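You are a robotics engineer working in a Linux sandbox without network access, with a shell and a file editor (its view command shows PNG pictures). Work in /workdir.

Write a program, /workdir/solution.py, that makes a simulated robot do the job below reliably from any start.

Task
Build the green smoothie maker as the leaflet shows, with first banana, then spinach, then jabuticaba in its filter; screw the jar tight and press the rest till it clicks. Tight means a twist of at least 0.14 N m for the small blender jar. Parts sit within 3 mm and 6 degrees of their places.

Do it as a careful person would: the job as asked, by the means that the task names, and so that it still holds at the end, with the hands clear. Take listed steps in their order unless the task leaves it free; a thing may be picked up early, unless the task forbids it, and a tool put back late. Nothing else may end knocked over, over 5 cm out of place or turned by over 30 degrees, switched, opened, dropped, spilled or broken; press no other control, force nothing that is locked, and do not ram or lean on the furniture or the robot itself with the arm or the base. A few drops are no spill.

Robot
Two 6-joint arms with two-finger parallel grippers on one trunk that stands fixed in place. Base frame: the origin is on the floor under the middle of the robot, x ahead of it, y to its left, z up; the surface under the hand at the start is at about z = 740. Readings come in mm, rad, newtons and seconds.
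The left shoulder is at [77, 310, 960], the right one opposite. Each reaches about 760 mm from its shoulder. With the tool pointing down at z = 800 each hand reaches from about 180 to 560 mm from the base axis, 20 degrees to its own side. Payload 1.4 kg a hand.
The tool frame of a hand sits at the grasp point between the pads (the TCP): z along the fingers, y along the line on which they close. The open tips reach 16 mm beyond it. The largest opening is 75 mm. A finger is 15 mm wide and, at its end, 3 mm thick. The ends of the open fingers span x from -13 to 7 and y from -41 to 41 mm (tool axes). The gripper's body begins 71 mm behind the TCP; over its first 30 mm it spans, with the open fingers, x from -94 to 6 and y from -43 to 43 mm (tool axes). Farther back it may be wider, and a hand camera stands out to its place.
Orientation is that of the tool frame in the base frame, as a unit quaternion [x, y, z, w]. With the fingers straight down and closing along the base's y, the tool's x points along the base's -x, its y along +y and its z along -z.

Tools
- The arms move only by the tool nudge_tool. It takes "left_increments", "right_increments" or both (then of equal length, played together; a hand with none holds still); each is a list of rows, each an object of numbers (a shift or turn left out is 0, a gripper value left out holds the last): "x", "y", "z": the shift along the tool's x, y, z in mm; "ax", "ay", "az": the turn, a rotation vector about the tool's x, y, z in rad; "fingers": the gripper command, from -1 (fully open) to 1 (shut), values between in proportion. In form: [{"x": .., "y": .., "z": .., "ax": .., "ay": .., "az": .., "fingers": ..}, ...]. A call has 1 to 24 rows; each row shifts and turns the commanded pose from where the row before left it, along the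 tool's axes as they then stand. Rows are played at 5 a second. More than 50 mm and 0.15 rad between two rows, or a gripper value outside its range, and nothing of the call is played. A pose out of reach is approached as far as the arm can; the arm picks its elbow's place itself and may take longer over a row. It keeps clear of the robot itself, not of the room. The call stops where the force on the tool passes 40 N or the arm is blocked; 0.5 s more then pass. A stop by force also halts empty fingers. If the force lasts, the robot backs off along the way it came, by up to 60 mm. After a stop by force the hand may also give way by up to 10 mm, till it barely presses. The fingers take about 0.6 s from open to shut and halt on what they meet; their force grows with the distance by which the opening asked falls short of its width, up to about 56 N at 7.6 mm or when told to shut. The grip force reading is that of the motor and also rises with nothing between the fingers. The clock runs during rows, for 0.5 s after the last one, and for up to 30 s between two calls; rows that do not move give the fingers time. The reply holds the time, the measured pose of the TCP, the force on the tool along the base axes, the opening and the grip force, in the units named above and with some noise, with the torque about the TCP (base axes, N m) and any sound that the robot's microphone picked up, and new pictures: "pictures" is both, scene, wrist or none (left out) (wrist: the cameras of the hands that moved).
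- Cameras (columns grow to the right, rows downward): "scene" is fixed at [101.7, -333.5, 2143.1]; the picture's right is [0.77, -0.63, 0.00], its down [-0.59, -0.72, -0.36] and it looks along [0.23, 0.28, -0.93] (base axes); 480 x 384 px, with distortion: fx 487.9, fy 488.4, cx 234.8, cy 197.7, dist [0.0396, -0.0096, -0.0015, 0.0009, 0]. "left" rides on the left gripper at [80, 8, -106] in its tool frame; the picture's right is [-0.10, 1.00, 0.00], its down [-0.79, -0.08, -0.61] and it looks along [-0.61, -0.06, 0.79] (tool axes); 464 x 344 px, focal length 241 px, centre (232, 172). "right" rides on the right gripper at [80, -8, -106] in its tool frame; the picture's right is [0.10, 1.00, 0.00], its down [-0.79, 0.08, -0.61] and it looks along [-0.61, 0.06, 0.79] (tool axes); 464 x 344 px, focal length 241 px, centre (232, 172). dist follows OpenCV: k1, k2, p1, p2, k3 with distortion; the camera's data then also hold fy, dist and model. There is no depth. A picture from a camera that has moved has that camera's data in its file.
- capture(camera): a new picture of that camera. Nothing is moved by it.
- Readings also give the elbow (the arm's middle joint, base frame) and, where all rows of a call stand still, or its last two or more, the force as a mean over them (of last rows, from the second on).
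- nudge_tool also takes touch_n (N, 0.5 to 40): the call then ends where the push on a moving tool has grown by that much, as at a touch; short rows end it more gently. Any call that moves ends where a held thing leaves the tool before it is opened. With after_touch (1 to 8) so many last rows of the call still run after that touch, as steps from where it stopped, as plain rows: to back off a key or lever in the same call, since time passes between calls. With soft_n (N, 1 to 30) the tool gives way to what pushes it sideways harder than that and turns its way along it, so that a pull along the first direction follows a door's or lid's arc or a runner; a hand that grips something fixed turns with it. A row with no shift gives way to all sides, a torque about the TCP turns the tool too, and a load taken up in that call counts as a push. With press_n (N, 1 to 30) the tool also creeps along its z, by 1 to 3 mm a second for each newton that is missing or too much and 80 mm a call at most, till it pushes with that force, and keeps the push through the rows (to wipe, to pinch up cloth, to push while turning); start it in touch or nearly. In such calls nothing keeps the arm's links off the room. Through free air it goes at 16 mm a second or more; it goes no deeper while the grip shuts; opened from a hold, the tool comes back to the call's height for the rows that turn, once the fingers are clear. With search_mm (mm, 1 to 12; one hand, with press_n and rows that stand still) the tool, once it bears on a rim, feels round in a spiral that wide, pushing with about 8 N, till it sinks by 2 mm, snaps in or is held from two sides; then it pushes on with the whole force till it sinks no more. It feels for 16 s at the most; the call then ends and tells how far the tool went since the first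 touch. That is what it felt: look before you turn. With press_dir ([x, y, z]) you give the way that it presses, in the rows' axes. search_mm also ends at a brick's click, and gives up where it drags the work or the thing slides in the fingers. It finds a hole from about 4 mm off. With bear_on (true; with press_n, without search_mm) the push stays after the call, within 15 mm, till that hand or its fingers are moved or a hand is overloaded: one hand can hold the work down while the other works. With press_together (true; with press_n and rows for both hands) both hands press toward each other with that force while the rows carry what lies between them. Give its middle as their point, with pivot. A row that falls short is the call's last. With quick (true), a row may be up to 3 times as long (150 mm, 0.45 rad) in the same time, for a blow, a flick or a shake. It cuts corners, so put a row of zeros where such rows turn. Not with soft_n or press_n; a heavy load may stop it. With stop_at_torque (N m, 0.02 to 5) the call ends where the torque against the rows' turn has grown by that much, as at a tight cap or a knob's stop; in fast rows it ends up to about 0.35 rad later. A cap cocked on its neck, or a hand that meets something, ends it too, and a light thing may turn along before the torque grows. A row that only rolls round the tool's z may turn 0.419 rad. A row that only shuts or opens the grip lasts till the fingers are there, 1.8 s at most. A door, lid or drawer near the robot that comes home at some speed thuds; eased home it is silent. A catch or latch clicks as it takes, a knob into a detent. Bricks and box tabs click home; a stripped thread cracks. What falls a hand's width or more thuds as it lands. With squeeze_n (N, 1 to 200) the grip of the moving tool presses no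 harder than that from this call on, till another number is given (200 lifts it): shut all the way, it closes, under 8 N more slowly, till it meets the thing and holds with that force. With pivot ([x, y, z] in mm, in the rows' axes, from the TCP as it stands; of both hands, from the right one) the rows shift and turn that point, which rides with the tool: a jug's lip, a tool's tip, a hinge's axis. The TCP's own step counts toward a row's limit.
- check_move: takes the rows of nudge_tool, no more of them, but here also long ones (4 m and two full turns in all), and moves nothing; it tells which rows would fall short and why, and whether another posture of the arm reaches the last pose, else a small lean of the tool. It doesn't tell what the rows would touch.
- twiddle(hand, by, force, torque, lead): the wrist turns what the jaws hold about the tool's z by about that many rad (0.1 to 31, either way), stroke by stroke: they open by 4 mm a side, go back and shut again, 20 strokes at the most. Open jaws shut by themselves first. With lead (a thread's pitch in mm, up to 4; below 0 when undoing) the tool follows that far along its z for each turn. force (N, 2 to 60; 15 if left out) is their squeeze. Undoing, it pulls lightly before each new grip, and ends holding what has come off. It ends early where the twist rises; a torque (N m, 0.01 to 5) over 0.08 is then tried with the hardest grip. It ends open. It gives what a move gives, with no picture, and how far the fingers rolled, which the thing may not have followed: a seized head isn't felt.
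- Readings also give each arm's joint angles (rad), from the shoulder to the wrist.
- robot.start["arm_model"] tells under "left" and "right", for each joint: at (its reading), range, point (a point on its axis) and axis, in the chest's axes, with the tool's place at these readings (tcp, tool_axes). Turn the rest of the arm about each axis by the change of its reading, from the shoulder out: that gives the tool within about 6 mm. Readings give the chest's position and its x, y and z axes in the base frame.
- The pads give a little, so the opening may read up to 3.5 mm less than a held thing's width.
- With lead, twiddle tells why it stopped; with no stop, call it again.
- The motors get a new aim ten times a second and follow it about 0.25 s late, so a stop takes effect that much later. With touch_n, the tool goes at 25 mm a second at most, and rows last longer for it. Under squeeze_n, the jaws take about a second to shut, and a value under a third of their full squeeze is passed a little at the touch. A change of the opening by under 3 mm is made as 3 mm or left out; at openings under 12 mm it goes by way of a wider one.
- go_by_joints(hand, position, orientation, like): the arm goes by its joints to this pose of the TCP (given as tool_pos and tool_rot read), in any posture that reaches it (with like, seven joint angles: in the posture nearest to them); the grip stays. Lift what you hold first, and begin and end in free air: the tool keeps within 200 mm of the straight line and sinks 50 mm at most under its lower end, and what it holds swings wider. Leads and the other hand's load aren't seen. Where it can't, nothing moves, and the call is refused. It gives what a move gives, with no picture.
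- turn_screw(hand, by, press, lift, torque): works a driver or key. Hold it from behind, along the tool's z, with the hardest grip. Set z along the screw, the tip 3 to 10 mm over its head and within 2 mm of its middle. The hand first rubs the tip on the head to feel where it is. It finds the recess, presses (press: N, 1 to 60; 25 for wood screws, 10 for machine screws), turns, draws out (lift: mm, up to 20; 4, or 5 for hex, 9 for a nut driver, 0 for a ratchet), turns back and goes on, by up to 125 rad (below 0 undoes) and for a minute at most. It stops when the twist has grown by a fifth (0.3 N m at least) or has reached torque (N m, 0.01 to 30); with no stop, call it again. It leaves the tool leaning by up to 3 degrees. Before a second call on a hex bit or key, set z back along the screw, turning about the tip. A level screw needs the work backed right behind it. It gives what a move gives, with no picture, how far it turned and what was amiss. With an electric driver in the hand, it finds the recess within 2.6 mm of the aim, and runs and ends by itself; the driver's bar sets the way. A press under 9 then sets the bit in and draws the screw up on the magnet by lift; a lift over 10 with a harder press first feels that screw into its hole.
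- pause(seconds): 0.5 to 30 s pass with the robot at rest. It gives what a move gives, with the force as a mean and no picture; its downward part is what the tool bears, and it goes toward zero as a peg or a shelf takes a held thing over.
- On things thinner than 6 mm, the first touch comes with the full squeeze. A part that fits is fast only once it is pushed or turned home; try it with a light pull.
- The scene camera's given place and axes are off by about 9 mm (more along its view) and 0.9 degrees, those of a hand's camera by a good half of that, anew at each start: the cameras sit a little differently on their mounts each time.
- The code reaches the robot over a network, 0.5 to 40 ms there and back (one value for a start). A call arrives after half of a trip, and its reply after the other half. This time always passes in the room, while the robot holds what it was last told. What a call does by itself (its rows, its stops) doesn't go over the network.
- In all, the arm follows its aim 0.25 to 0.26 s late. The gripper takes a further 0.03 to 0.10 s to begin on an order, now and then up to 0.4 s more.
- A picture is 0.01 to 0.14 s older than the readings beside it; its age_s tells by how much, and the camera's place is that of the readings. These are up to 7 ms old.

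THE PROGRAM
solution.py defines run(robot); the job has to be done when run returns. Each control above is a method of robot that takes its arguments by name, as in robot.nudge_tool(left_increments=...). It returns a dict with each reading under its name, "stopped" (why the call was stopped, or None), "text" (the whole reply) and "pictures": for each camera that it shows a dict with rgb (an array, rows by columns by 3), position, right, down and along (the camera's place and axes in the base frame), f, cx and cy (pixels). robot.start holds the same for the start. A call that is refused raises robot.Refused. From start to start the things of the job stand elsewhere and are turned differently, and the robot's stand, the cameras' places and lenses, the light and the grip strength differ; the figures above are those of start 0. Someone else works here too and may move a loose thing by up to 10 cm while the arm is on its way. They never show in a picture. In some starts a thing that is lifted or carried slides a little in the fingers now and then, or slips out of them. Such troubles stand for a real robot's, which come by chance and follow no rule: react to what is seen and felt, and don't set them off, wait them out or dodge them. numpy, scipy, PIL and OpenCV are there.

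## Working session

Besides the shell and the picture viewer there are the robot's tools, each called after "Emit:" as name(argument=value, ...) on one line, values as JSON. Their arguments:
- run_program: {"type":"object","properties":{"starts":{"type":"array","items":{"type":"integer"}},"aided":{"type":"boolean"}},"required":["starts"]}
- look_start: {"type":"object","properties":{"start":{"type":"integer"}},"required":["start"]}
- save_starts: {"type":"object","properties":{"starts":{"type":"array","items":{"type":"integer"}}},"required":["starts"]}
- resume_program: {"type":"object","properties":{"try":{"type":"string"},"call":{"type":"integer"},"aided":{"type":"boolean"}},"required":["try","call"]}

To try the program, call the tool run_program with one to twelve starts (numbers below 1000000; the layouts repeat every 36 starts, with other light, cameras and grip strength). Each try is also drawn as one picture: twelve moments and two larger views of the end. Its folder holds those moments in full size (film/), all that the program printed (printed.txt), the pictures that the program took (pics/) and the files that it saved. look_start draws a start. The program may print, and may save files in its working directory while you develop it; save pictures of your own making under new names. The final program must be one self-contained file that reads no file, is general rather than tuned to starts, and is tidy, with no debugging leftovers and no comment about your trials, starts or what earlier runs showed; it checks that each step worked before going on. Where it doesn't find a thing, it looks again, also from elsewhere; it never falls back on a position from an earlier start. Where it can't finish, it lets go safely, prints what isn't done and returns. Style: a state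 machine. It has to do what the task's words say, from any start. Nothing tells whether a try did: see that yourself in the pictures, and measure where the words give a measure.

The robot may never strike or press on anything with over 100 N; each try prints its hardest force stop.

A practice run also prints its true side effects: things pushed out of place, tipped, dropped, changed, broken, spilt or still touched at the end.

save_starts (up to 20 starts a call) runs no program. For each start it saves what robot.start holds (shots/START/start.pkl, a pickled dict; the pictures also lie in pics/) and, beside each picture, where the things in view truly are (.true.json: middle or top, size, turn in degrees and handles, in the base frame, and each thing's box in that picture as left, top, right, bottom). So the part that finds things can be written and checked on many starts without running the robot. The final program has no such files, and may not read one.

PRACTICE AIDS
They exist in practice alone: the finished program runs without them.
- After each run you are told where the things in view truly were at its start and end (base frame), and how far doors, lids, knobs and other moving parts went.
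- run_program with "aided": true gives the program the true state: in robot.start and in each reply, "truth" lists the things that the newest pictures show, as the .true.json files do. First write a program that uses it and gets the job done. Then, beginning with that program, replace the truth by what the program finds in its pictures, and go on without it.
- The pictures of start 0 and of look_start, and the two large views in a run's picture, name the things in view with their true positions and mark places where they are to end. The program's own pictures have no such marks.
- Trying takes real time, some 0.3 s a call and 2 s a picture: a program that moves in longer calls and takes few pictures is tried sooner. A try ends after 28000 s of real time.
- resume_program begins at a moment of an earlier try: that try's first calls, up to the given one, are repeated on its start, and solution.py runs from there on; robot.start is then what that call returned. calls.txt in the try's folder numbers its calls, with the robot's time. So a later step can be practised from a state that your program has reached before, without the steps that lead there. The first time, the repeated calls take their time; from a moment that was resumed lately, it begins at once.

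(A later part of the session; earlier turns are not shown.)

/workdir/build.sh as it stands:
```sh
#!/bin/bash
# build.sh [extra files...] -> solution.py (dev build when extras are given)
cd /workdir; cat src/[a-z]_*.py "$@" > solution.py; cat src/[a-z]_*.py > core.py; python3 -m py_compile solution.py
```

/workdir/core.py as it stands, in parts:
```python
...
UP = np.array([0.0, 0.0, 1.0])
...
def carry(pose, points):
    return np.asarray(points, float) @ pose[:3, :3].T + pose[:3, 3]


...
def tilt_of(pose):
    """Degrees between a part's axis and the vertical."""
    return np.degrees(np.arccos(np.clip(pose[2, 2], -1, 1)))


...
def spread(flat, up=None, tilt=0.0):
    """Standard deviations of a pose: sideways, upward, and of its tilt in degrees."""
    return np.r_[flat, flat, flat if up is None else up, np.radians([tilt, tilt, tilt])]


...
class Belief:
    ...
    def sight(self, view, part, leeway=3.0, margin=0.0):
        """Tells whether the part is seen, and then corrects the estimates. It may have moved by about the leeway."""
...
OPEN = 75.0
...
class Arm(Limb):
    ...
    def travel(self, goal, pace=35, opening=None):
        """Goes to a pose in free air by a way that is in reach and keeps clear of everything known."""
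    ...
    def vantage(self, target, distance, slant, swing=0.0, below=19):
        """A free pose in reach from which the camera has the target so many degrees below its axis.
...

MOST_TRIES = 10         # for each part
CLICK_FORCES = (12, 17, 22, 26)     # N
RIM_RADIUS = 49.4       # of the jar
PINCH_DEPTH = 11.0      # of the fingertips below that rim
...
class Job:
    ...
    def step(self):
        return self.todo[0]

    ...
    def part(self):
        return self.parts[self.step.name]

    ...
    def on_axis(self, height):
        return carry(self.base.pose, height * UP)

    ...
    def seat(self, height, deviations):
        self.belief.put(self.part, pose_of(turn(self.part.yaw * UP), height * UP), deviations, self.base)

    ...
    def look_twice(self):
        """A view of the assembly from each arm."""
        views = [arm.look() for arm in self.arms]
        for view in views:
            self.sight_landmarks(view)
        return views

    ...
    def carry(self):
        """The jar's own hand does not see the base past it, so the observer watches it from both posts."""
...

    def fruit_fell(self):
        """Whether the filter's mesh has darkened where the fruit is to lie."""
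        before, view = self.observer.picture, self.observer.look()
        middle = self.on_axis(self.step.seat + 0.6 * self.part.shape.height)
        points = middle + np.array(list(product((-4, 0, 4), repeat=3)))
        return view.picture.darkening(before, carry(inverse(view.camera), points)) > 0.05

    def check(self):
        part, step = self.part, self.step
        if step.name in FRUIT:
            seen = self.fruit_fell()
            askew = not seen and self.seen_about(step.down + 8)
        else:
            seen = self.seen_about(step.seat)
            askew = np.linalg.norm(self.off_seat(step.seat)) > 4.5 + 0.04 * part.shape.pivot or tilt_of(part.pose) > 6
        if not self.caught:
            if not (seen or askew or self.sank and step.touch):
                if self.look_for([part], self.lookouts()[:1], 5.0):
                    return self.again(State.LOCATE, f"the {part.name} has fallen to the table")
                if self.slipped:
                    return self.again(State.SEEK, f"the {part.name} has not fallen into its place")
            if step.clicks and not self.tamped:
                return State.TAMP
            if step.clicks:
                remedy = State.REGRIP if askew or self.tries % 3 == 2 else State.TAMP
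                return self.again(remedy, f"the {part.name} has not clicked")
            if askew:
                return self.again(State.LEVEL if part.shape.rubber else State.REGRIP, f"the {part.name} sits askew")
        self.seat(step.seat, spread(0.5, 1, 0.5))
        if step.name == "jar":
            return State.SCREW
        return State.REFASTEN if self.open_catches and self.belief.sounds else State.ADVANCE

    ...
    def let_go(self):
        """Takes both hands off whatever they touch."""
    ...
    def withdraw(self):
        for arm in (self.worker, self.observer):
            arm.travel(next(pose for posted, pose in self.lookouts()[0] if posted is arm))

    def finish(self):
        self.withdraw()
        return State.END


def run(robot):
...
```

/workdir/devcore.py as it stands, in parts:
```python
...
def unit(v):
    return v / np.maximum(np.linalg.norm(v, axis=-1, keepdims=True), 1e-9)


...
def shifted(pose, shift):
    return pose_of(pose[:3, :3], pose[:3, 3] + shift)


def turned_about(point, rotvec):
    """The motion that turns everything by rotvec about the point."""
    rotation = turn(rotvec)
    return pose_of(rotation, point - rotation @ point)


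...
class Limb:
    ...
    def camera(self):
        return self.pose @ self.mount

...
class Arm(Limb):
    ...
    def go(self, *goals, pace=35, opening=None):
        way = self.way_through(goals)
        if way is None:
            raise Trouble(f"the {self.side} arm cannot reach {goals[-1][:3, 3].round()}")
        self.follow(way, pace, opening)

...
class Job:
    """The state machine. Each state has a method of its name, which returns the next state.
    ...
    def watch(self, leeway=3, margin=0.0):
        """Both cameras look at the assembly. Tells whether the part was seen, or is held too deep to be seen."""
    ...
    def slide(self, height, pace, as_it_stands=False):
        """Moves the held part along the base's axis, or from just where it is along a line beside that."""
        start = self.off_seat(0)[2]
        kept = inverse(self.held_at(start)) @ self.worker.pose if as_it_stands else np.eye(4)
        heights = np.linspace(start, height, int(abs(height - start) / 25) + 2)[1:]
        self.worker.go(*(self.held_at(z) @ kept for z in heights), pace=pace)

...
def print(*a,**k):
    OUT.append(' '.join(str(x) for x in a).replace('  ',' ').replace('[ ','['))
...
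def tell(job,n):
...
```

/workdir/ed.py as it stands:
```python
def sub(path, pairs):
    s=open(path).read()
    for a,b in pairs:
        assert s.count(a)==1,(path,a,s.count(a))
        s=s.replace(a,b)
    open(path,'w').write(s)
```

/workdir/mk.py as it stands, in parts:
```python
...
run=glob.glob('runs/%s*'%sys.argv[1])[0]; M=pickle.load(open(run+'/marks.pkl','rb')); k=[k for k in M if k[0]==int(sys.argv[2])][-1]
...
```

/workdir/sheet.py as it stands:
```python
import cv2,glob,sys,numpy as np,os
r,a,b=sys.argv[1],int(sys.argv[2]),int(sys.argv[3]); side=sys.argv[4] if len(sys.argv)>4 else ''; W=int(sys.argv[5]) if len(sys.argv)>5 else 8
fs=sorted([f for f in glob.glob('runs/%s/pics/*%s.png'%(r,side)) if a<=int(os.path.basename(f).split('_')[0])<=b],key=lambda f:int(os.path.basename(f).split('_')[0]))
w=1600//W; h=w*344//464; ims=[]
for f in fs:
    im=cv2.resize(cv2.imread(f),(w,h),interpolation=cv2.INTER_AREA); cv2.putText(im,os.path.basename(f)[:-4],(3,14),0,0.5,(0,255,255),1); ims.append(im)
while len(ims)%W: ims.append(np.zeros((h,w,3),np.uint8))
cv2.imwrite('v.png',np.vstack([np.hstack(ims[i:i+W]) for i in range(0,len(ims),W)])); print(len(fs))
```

```bash
cd /workdir && cat runs/069_start3635/pics/$(ls runs/069_start3635/pics | grep right.json | sort -n | tail -1); python3 sheet.py 069_start3635 655 704 right 6 ; cat mock.py | head -90; ls *.py | tr '\n' ' '
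```

```text
{"position": [447.0, -40.0, 956.9], "right": [-0.576, 0.8166, -0.0354], "down": [-0.4831, -0.3053, 0.8207], "along": [0.6593, 0.4898, 0.5704], "f": 241.0, "cx": 232.0, "cy": 172.0, "age_s": 0.036}12
# mock.py start... [-v] : dry-runs the state machine on an ideal robot with ideal sight
import sys,pickle,json,numpy as np,os,time
from scipy.spatial.transform import Rotation
def ups(fr):
    while fr: yield fr; fr=fr.f_back
def trial(n,verbose,move=None):
    G={'__name__':'builtins'}; exec(compile(''.join(open(f).read() for f in ['/workdir/core.py','/workdir/dev1.py']),'sol','exec'),G); G['DRY']=True
    class Mock:
        Refused=type('Refused',(Exception,),{})
        def __init__(s):
            s.start=st=pickle.load(open('/workdir/shots/%d/start.pkl'%n,'rb')); s.t=0; s.near=(999,''); s.gap={}
            st['truth']=json.load(open('/workdir/shots/%d/pics/000_scene.true.json'%n))['things']
            for t in st['truth']:
                if move and t['name']=='green motor base': t['centre'][0]+=move[0]; t['centre'][1]+=move[1]
            s.ch={k:G['Chain'](st['arm_model'][k],np.array(st['chest position'])) for k in G['SIDES']}; s.q={k:c.home.copy() for k,c in s.ch.items()}; s.w={k:75. for k in s.q}
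            s.aim={k:s.ch[k].forward(s.q[k])[0] for k in s.q}
        def reply(s):
            o={'t':s.t,'stopped':None,'text':'','pictures':s.start['pictures']}; job=G['DEV']['job']
            for a in job.arms:
                k=a.side; q=s.q[k]-a.lead(s.q[k],s.eff.get(k,np.zeros(3)))
                T=s.ch[k].forward(q)[0]; o.update({k+'_tool_pos':T[:3,3].round(1),k+'_tool_rot':Rotation.from_matrix(T[:3,:3]).as_quat(),k+'_joint angles':np.insert(q,2,0),k+'_grip_width':s.w[k],k+'_gripper_force':0,k+'_ft_force':[0,0,0],k+'_wrist_torque':[0,0,.7*(job.screwed+(sys._getframe(1) and s.turning())>6.2)]})
            return o
        eff={}
        def turning(s):
            fr=next((x for x in ups(sys._getframe(1)) if x.f_code.co_name=='stroke' and 'twists' in x.f_locals),None)
            return .058*len(fr.f_locals['twists']) if fr else 0
        def nudge_tool(s,**kw):
            job=G['DEV']['job']; fr=sys._getframe(3); fn=fr.f_code.co_name
            for a in job.arms:
                k=a.side
                for r in kw.get(k+'_increments',[]):
                    d=np.array([r.get(a,0) for a in('x','y','z','ax','ay','az')]); assert np.linalg.norm(d[:3])<=50 and np.linalg.norm(d[3:])<=.15,d
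                    s.aim[k]=s.aim[k]@G['displaced'](np.eye(4),d); s.q[k],miss=s.ch[k].solve(s.aim[k],s.q[k],0); s.t+=.2
                    if 'fingers' in r: s.w[k]=max((1-r['fingers'])*37.5,job.step.width if 'squeeze_n' in kw else 0)
                    key='%s %s'%(job.state.name,job.todo[0].name if job.todo else '')
                    if fn=='follow' and any(x.f_code.co_name=='travel' for x in ups(fr)) and job.base.found and not a.effort.any():
                        c=a.clearance(s.aim[k]); s.gap[key]=min(s.gap.get(key,999),c)
                    dd=np.linalg.norm(s.aim['left'][:3,3]-s.aim['right'][:3,3])
                    if fn=='follow' and dd<s.near[0]: s.near=(dd,key)
                if fn=='push' and k+'_increments' in kw: s.eff={**s.eff,k:fr.f_locals['force']}
            s.t+=.5; o=s.reply()
            if fn=='press' and fr.f_locals['newtons']>15: o['heard']='snap'
            if job.todo and '-p' in sys.argv and (job.state.name=='RELEASE' and job.step.name in('pad','gasket','filter','lid','cap') or job.state.name=='SCREW') and 'pop' not in job.belief.sounds: o['heard']='pop'
            return o
        def capture(s,camera):
            o=s.reply(); o['pictures']={camera:dict(s.start['pictures'][camera],rgb=np.full((344,464,3),120,np.uint8))}; return o
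    G['Arm'].STICTION=np.zeros(6); G['Limb'].BACKLASH=np.zeros(6)
    G['fit_mount']=lambda p,m,o:m
    G['Belief'].fit=lambda B,v,p,**k:G['Sighting'](np.zeros(6),np.zeros((6,6)),B.shown_share(v,p))
    G['Belief'].sight=lambda B,v,p,*a:p.found and B.shown_share(v,p)>.2 and B.fit(v,p).share>0
    def search(B,views,p,h):
        if not views: return False
        old=p.local; B.put(p,G['pose_of'](position=G['true_foot'](p.name)*(1,1,0)+G['UP']*p.shape.rests_at),G['spread'](1))
        if max(B.shown_share(v,p) for v in views)>.6: return True
        p.local=old; return False
    G['Belief'].search=search
    G['Belief'].find_bearing=lambda B,views,p,rods,near=0,within=0: np.radians(G['TRUTH']['base']['yaw']-90) if p.name=='base' else near if p.carrier else np.radians(G['TRUTH']['jar']['yaw'])
    G['Picture'].darkening=lambda *a:.2
    r=Mock(); t0=time.time(); G['run'](r); O=G['OUT']
    if verbose: print('\n'.join(l[:170] for l in O if not l.startswith('  final')))
    else:
        print(n,G['true_foot']('base')[:2].round(),' '.join(l.split()[4]+('/'+l.split()[2] if abs(float(l.split()[2]))>.01 else '') for l in O if l.startswith('  grip')),'|',[l for l in O if l.startswith('END')][0][4:-15],'arms %.0f %s'%r.near,{k:round(v) for k,v in r.gap.items() if v<4})
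        for l in O:
            if not l.startswith((' ','==','END','The smoothie')): print('      ',l[:1500])
if __name__=='__main__':
    mv=[tuple(map(float,a[1:].split(','))) for a in sys.argv if a.startswith('m') and ',' in a]
    for a in sys.argv[1:]:
        if a.isdigit(): trial(int(a),'-v' in sys.argv,mv[0] if mv else None)
```

View /workdir/v.png

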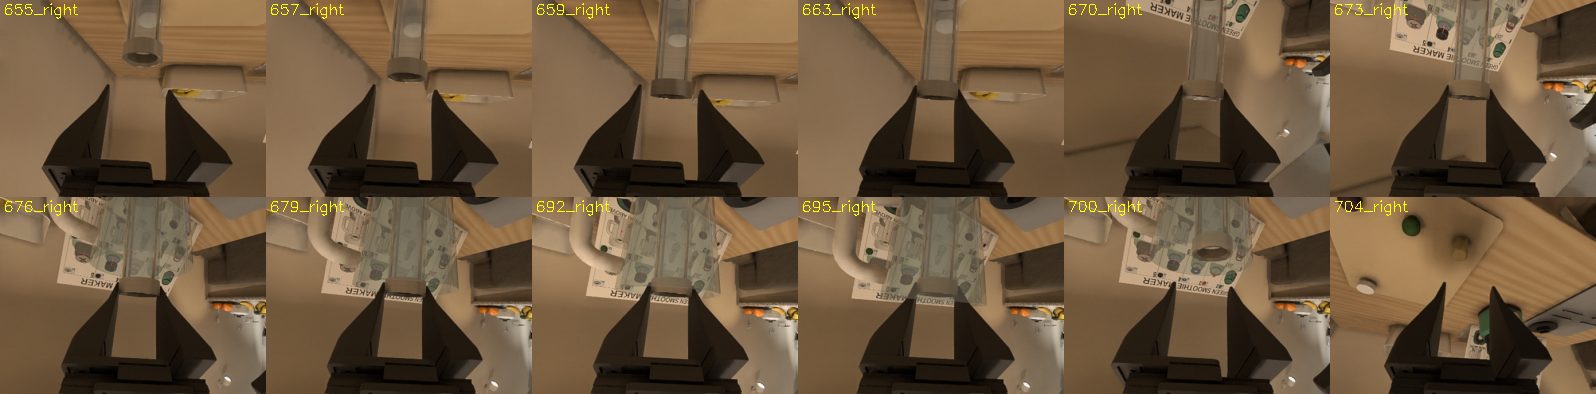

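```bash
cd /workdir && python3 - <<'E'
from ed import sub
sub('src/f_job.py', [('''    def fruit_fell(self):
''','''    def leans(self):
        """Whether the part's top lies beside the axis. Each camera misses a lean toward itself, so both step back."""
        pose = self.worker.vantage(self.on_axis(self.top / 2), 340, 62, -0.1, below=12)
        if pose is not None:
            self.worker.travel(pose, opening=OPEN)
        for view in self.look_twice():
            self.seat(self.step.seat, spread(1.5, 2, 3.5))
            top = self.part.shape.height * UP
            if self.belief.sight(view, self.part, 0) and np.linalg.norm(carry(self.part.local, top)[:2]) > MOST_LEAN:
                return True
        return False

    def fruit_fell(self):
'''),('''or tilt_of(part.pose) > 6
''','''or tilt_of(part.pose) > 6
            askew = askew or step.name == "filter" and self.leans()
'''),('''MOST_TRIES = 10         # for each part
''','''MOST_TRIES = 10         # for each part
MOST_LEAN = 5.0         # of the filter's mouth from the axis
'''),('''    def finish(self):
        self.withdraw()
''','''    def finish(self):
        if self.todo:
            self.let_go()
        self.withdraw()
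''')])
E
grep -l "REGRIP filter" runs/*/log.txt | tr '\n' ' '; echo; for n in 055 056 057 058 059 060 061 062 063 064 065 066 067 068 069; do d=$(ls -d runs/${n}_* 2>/dev/null); [ -n "$d" ] && echo $n $(echo "$d" | wc -l) $(stat -c %y $(echo "$d" | head -1)/solution.py | cut -c12-19) $(grep -h "^END" $(echo "$d" | sed 's#$#/log.txt#') 2>/dev/null | awk '{printf "%s/%s/%s ",$4,$6,$8}'); done; cat mk.py
cat src/[a-z]_*.py > core.py; (timeout 200 python3 mock.py 1 5 2>&1 | cut -c1-250 > m1.txt &  timeout 200 python3 mock.py 23 35 2>&1 | cut -c1-250 > m2.txt; wait); cat m1.txt m2.txt
```

```text
055 1 21:27:54 510/14/503
056 12 21:38:41 734/230/2005 774/244/2101 2064/669/5392 206/71/610 1079/354/2922 1353/424/3616 872/260/2381 1211/338/3613 977/286/2591 931/280/2562 705/236/1825 757/238/2126
057 1 23:23:42 147/21/126
058 1 23:29:04 373/6/20
059 1 23:44:42 374/11/37
060 1 23:57:26 428/34/241
061 12 00:17:30 815/250/2182 866/249/2252 958/257/2433 948/283/2480 881/284/2357 828/266/2277 913/274/2506 805/242/2236 846/269/2370 858/251/2365 905/269/2381 724/231/2074
062 12 01:05:54 826/241/1737 767/244/1725 767/241/1611 828/246/1790 890/261/1835 782/243/1761 851/254/1739 904/267/1798 763/235/1608 854/249/1747 893/280/1864 764/237/1648
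063 1 01:40:21 708/207/1375
064 12 02:09:20
065 12 03:01:12 1099/291/2997 831/243/2576 780/239/2364 873/258/2562 830/245/2587 1040/314/3127 922/256/2655 820/251/2438 715/231/2179 841/238/2678 956/276/2681 1125/321/3224
066 12 04:33:39 50/17/388 50/17/416 52/17/426 52/17/428 64/23/438 50/17/407 51/17/419 50/17/428 64/23/454 51/17/400 77/25/474 51/17/412
067 12 04:45:47 829/249/2227 855/253/2350 903/258/2450 812/243/2295 802/241/2126 778/241/2151 28/10/128 953/272/2463 790/247/2142 898/250/2367 849/261/2395 773/241/2122
068 12 05:32:14
069 12 06:20:34
# mk.py RUNGLOB CALL [exp.py...] : build solution.py that resumes from the (last) mark at that call
import sys,pickle,glob,base64,subprocess
run=glob.glob('runs/%s*'%sys.argv[1])[0]; M=pickle.load(open(run+'/marks.pkl','rb')); k=[k for k in M if k[0]==int(sys.argv[2])][-1]
open('saved.py','w').write('SAVED=%r\n'%base64.b64encode(pickle.dumps(M[k])))
subprocess.run(['./build.sh','dev1.py','saved.py']+sys.argv[3:]); print(run,k)
1 [549.  55.] 24 24 26 28 26 54/0.10 50 54/0.25 24 24 44 52 | t803 calls 630 looks 233 arms 145 CARRY pad {}
5 [520. -11.] 26 26 28 30 28 50/0.42 38 42 24 24 46 46 | t796 calls 634 looks 233 arms 145 CARRY pad {}
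23 [544.  44.] 24 24 26 28 26 50/-0.09 48 52 24 24 44 52 | t800 calls 633 looks 233 arms 144 CARRY pad {}
35 [553.  29.] 28 28 30 32 30 54/0.21 48 52 24 24 46 52 | t806 calls 633 looks 233 arms 143 CARRY pad {}
```

```bash
cd /workdir && cat > x_lean.py <<'E'

STOP_AT='GRASP banana'
def experiment(job):
    arm=job.worker; away=unit((job.base.foot-job.observer.camera[:3,3])*(1,1,0))
    job.slide(job.step.down+4,pace=2,as_it_stands=True)
    top=carry(job.part.pose,139*UP)
    arm.go(shifted(turned_about(top,-np.radians(4)*np.cross(UP,away))@arm.pose,-4*away),pace=2)
    job.watch()
    f=Job.leans; n=[]
    def leans(j):
        r=f(j); n.append(r); print('   leans',r,carry(j.part.local,139*UP)); tell(j,'filter'); return r or len(n)==1
    Job.leans=leans
    job.run()
E
grep "== RELEASE filter" runs/067_start2883/log.txt; c=$(grep "== RELEASE filter" runs/067_start2883/log.txt | tail -1 | sed 's/.*#\([0-9]*\).*/\1/'); python3 mk.py 067_start2883 $c x_lean.py
```

```text
== RELEASE filter #534 t846 try0
runs/067_start2883 (534, 'RELEASE filter')
```

Emit:
resume_program(try="067_start2883", call=534, aided=true)

```text
start 2883: the program ran to its end; ended at 1040 s after 135 calls; force stops 0; side effects: none; picture: runs/070_start2883/film.png
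truly, at the start (base frame, mm): green motor base middle [531.0, 16.0, 793.0], turned -80.0 degrees; jar pad middle [443.0, 336.0, 758.0], turned -88.0 degrees; impeller plate middle [336.0, 308.0, 759.0], turned -88.0 degrees; gasket middle [447.0, 201.0, 757.0], turned -88.0 degrees; filter tube middle [452.0, -372.0, 817.0], turned -95.0 degrees; banana chunk middle [343.0, -192.0, 768.0], turned -95.0 degrees; frozen spinach ball middle [335.0, -277.0, 764.0], turned -95.0 degrees; frozen jabuticaba middle [328.0, -361.0, 763.0], turned -95.0 degrees; drive clutch middle [333.0, 173.0, 756.0], turned -88.0 degrees; jar collar middle [551.0, 339.0, 769.0], turned -88.0 degrees; small blender jar middle [543.0, -254.0, 823.0], turned -95.0 degrees; black jar lid middle [555.0, 204.0, 761.0], turned -88.0 degrees; filler cap middle [547.0, -381.0, 762.0], turned -95.0 degrees; beige fruit board middle [440.0, -286.0, 746.0], turned -95.0 degrees; grey draining board middle [445.0, 266.0, 747.0], turned -88.0 degrees
truly, at the end (base frame, mm): green motor base middle [531.0, 16.0, 793.0], turned -80.0 degrees; impeller plate middle [534.0, 16.0, 865.0], turned -127.0 degrees; gasket middle [534.0, 16.0, 860.0], turned -112.0 degrees; filter tube middle [534.0, 16.0, 928.0], turned -52.0 degrees; banana chunk middle [343.0, -192.0, 768.0], turned -95.0 degrees; frozen spinach ball middle [335.0, -277.0, 764.0], turned -95.0 degrees; frozen jabuticaba middle [328.0, -361.0, 763.0], turned -95.0 degrees; jar collar middle [535.0, 17.0, 859.0], turned -126.0 degrees; small blender jar middle [538.0, -2.0, 938.0], turned -81.0 degrees; black jar lid middle [556.0, 205.0, 761.0], turned -88.0 degrees; filler cap middle [547.0, -381.0, 762.0], turned -95.0 degrees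; beige fruit board middle [440.0, -286.0, 746.0], turned -95.0 degrees; grey draining board middle [446.0, 267.0, 747.0], turned -88.0 degrees; blender leaflet middle [782.0, 205.0, 873.0], turned -90.0 degrees
```

```bash
cd /workdir; cut -c1-210 runs/070_start2883/log.txt | grep -v "^  final" | head -150
```

```text
 look0 #537 l: base 0.63 coll 0.63 jar 0.42 filt 0.36
 look1 #538 r: jar 0.26 filt 0.38
  filter est [2.3 -1.3 34.6] tilt 3.3 | err [1.3 -0.6 0.1] true tilt 3 yaw -51
== RELEASE filter #538 t853 try0
== CHECK filter #541 t858 try0
 look2 #542 l: base 0.63 coll 0.64 jar 0.48 -filt 0.27/0.42
 look3 #543 r: -jar 0.18 filt 0.16/0.45(7)
  filter est [6.6 -5.8 30.3] tilt 3.7 | err [1.6 -0.1 -1.2] true tilt 3 yaw -55
check: the filter sits askew
== REGRIP filter #543 t858 try1
 look4 #544 l: base 0.63 coll 0.63
 look5 #546 l: base 0.71 coll 0.64 jar 0.49 filt 0.47
 look6 #547 r: -jar 0.22 filt 0.49
  filter est [6.1 -6.2 31.3] tilt 3.5 | err [1. -0.5 -0.2] true tilt 3 yaw -55
  settle [0.5 0.1 6.3] -> [1. 0. 2.8] 14
  #563 t893 r {'squeeze_n': 30} f [1.3 2.6 1.1] w 41.4 gf 25.7 | 
== CARRY filter #566 t907 try1
 look7 #567 l: base 0.63 coll 0.77
 look8 #569 l: base 0.64 coll 0.75 jar 0.50 filt 0.55(7)
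 look9 #570 r: filt 0.40(2)
  filter est [-11.3 -3.7 209.6] tilt 18.1 | err [1.7 -1.1 -0.9] true tilt 18 yaw -52
 look10 #573 l: base 0.64 coll 0.76 jar 0.47 filt 0.38
 look11 #574 r: -jar 0.21 filt 0.34
  filter est [-4.5 -4.6 140.9] tilt 8.9 | err [1.4 -0.9 -0.6] true tilt 9 yaw -53
 look12 #577 l: base 0.65 coll 0.69 jar 0.41 filt 0.35
 look13 #578 r: -jar 0.15 filt 0.36
  filter est [-1.4 2.8 70.1] tilt 0.9 | err [1.6 -0.5 -0.4] true tilt 1 yaw -53
== INSERT filter #579 t922 try1
 look14 #580 l: base 0.65 coll 0.63 jar 0.42 filt 0.37
 look15 #581 r: -jar 0.20 filt 0.40
  filter est [-0.8 -0.3 40.6] tilt 0.5 | err [1.1 -0.6 0.1] true tilt 0 yaw -53
 look16 #583 l: base 0.65 coll 0.63 jar 0.43 filt 0.41
 look17 #584 r: jar 0.30 filt 0.39
  filter est [0.2 0.2 29.3] tilt 0.4 | err [1.2 -0.1 -0.2] true tilt 0 yaw -53
== RELEASE filter #584 t926 try1
== CHECK filter #587 t931 try1
 look18 #588 l: base 0.66 coll 0.64 jar 0.48 filt 0.43
 look19 #589 r: -jar 0.23 filt 0.46
  filter est [0.2 -0.1 26.4] tilt 0.6 | err [0.1 -0.4 -0.1] true tilt 0 yaw -53
 look20 #592 l:
 look21 #593 r: base 0.69 coll 0.65 base 0.63(3) coll 0.59 filt 0.53 filt 0.47
  leans False [-0.8 -0.1 165.8]
  filter est [-0.3 -0.1 26.8] tilt 0.2 | err [-0.3 -0.4 0.3] true tilt 0 yaw -53
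check: the filter sits askew
== REGRIP filter #593 t935 try2
 look22 #594 l: base 0.69 coll 0.65
 look23 #597 l: base 0.68 coll 0.64 jar 0.51 filt 0.43
 look24 #598 r: -jar 0.20 filt 0.51
  filter est [-0.  0. 26.5] tilt 0.4 | err [-0.1 -0.3 0. ] true tilt 0 yaw -53
  settle [1.2 -1.2 2. ] -> [-0.6 -0.6 -1.4] 4
  #604 t954 r {'squeeze_n': 30} f [1.2 1.1 1.4] w 41.2 gf 25.8 | 
== CARRY filter #606 t965 try2
 look25 #607 l: base 0.66 coll 0.72
 look26 #609 l: base 0.68 coll 0.73 jar 0.48 filt 0.61(2)
 look27 #610 r: filt 0.41
  filter est [-10.1 -5.5 205.9] tilt 16.4 | err [0.8 -0.8 0.4] true tilt 16 yaw -53
 look28 #613 l: base 0.66 coll 0.74 jar 0.45 filt 0.39
 look29 #614 r: -jar 0.17 filt 0.38
  filter est [-6.4 -1.9 132.7] tilt 7.2 | err [0.6 -0.2 0.2] true tilt 7 yaw -53
 look30 #617 l: base 0.64 coll 0.67 jar 0.47 filt 0.39
 look31 #618 r: -jar 0.17 filt 0.36
  filter est [-1.8 0.7 58.4] tilt 0.7 | err [0.1 0.4 0.9] true tilt 0 yaw -53
== INSERT filter #619 t980 try2
 look32 #620 l: base 0.65 coll 0.59 jar 0.45 filt 0.36
 look33 #621 r: -jar 0.21 filt 0.36
  filter est [-2. -1.1 42.1] tilt 0.6 | err [-0.1 0.6 0.6] true tilt 0 yaw -53
  settle [-2.4 -0.1 0.1] -> [2.6 0.6 1.2] 11
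 look34 #633 l: base 0.63 coll 0.63 jar 0.47 filt 0.37
 look35 #634 r: jar 0.26 filt 0.38
  filter est [1.3 1.6 43. ] tilt 0.4 | err [0.2 0.3 0.5] true tilt 1 yaw -53
  settle [2.6 0.4 1. ] -> [-3.2 2.1 -2. ] 12
 look36 #647 l: base 0.63 coll 0.62 jar 0.43 filt 0.40
 look37 #648 r: -jar 0.22 filt 0.37
  filter est [-4.1 -0.3 40.1] tilt 0.4 | err [-0.2 0.4 0.6] true tilt 0 yaw -52
  settle [-3.2 2. -1.9] -> [-0.4 -0.4 0.9] 3
 look38 #652 l: base 0.64 coll 0.62 jar 0.46 filt 0.39
 look39 #653 r: -jar 0.22 filt 0.41
  filter est [-1. -0.8 43. ] tilt 0.8 | err [-0.1 -0.1 0.5] true tilt 1 yaw -53
 look40 #655 l: base 0.63 coll 0.63 jar 0.50 filt 0.42
 look41 #656 r: -jar 0.24 filt 0.41
  filter est [-1.1 -1.4 30.4] tilt 0.8 | err [-0.2 0.3 0.9] true tilt 1 yaw -53
== RELEASE filter #656 t1026 try2
== CHECK filter #659 t1032 try2
 look42 #660 l: base 0.68 coll 0.63 jar 0.54 filt 0.41
 look43 #661 r: -jar 0.18 filt 0.49
  filter est [-1.3 -0.6 26.8] tilt 0.2 | err [-0.4 0.1 0.3] true tilt 0 yaw -52
 look44 #664 l:
 look45 #665 r: base 0.70 coll 0.63 base 0.68 coll 0.58 filt 0.53 filt 0.50
  leans False [-1.4 -0.5 165.4]
  filter est [-0.6 -0.5 26.4] tilt 0.1 | err [0.3 0.2 -0.1] true tilt 0 yaw -52
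== ADVANCE filter #665 t1036 try2
== LOCATE banana #665 t1036 try0
 look46 #666 l: base 0.70 coll 0.64
 look47 #669 r: spin 0.67 bana 0.75 cap 0.57(2)
== GRASP banana #669 t1040 try0
Not done: banana, spinach, jabuticaba, lid, cap.
END t1040 calls 669 looks 48 real 277 cpu 16
 final base [534.9 16.7 832. ] tilt 0 yaw -80.0 @ 669
 final pad [0.1 0.3 0. ] tilt 0 yaw -124.0 @ 669
 final impeller [-0.9 -0.7 22. ] tilt 0 yaw -127.0 @ 669
 final gasket [-0.9 -0.7 26. ] tilt 0 yaw -112.0 @ 669
 final filter [-0.9 -0.7 26.5] tilt 0 yaw -52.0 @ 669
 final spinach [-199.9 -293.7 -82.5] tilt 0 yaw -95.0 @ 669
 final jabuticaba [-206.9 -377.7 -82.4] tilt 0 yaw -95.0 @ 669
 final clutch [0.1 0.3 0.5] tilt 0 yaw -93.0 @ 669
 final collar [0.1 0.3 6. ] tilt 0 yaw -126.0 @ 669
 final jar [0.1 0.1 31. ] tilt 0 yaw -81.0 @ 669
 final lid [21.1 188.3 -84.5] tilt 0 yaw -88.0 @ 669
 final cap [12.1 -397.7 -84. ] tilt 0 yaw -95.0 @ 669
 final banana [-191.9 -208.7 -84. ] tilt 0 yaw -95.0 @ 669
```

```bash
cd /workdir && ./build.sh && mkdir -p old/v68 && cp src/*.py old/v68/ && cp solution.py old/v68/solution_final.py && awk 'length>120' solution.py | wc -l && tail -12 solution.py && grep -c "truth\|SAVED\|pickle\|STOP_AT" solution.py
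```

```text
0
        for arm in (self.worker, self.observer):
            arm.travel(next(pose for posted, pose in self.lookouts()[0] if posted is arm))

    def finish(self):
        if self.todo:
            self.let_go()
        self.withdraw()
        return State.END


def run(robot):
    Job(robot).run()
0
```

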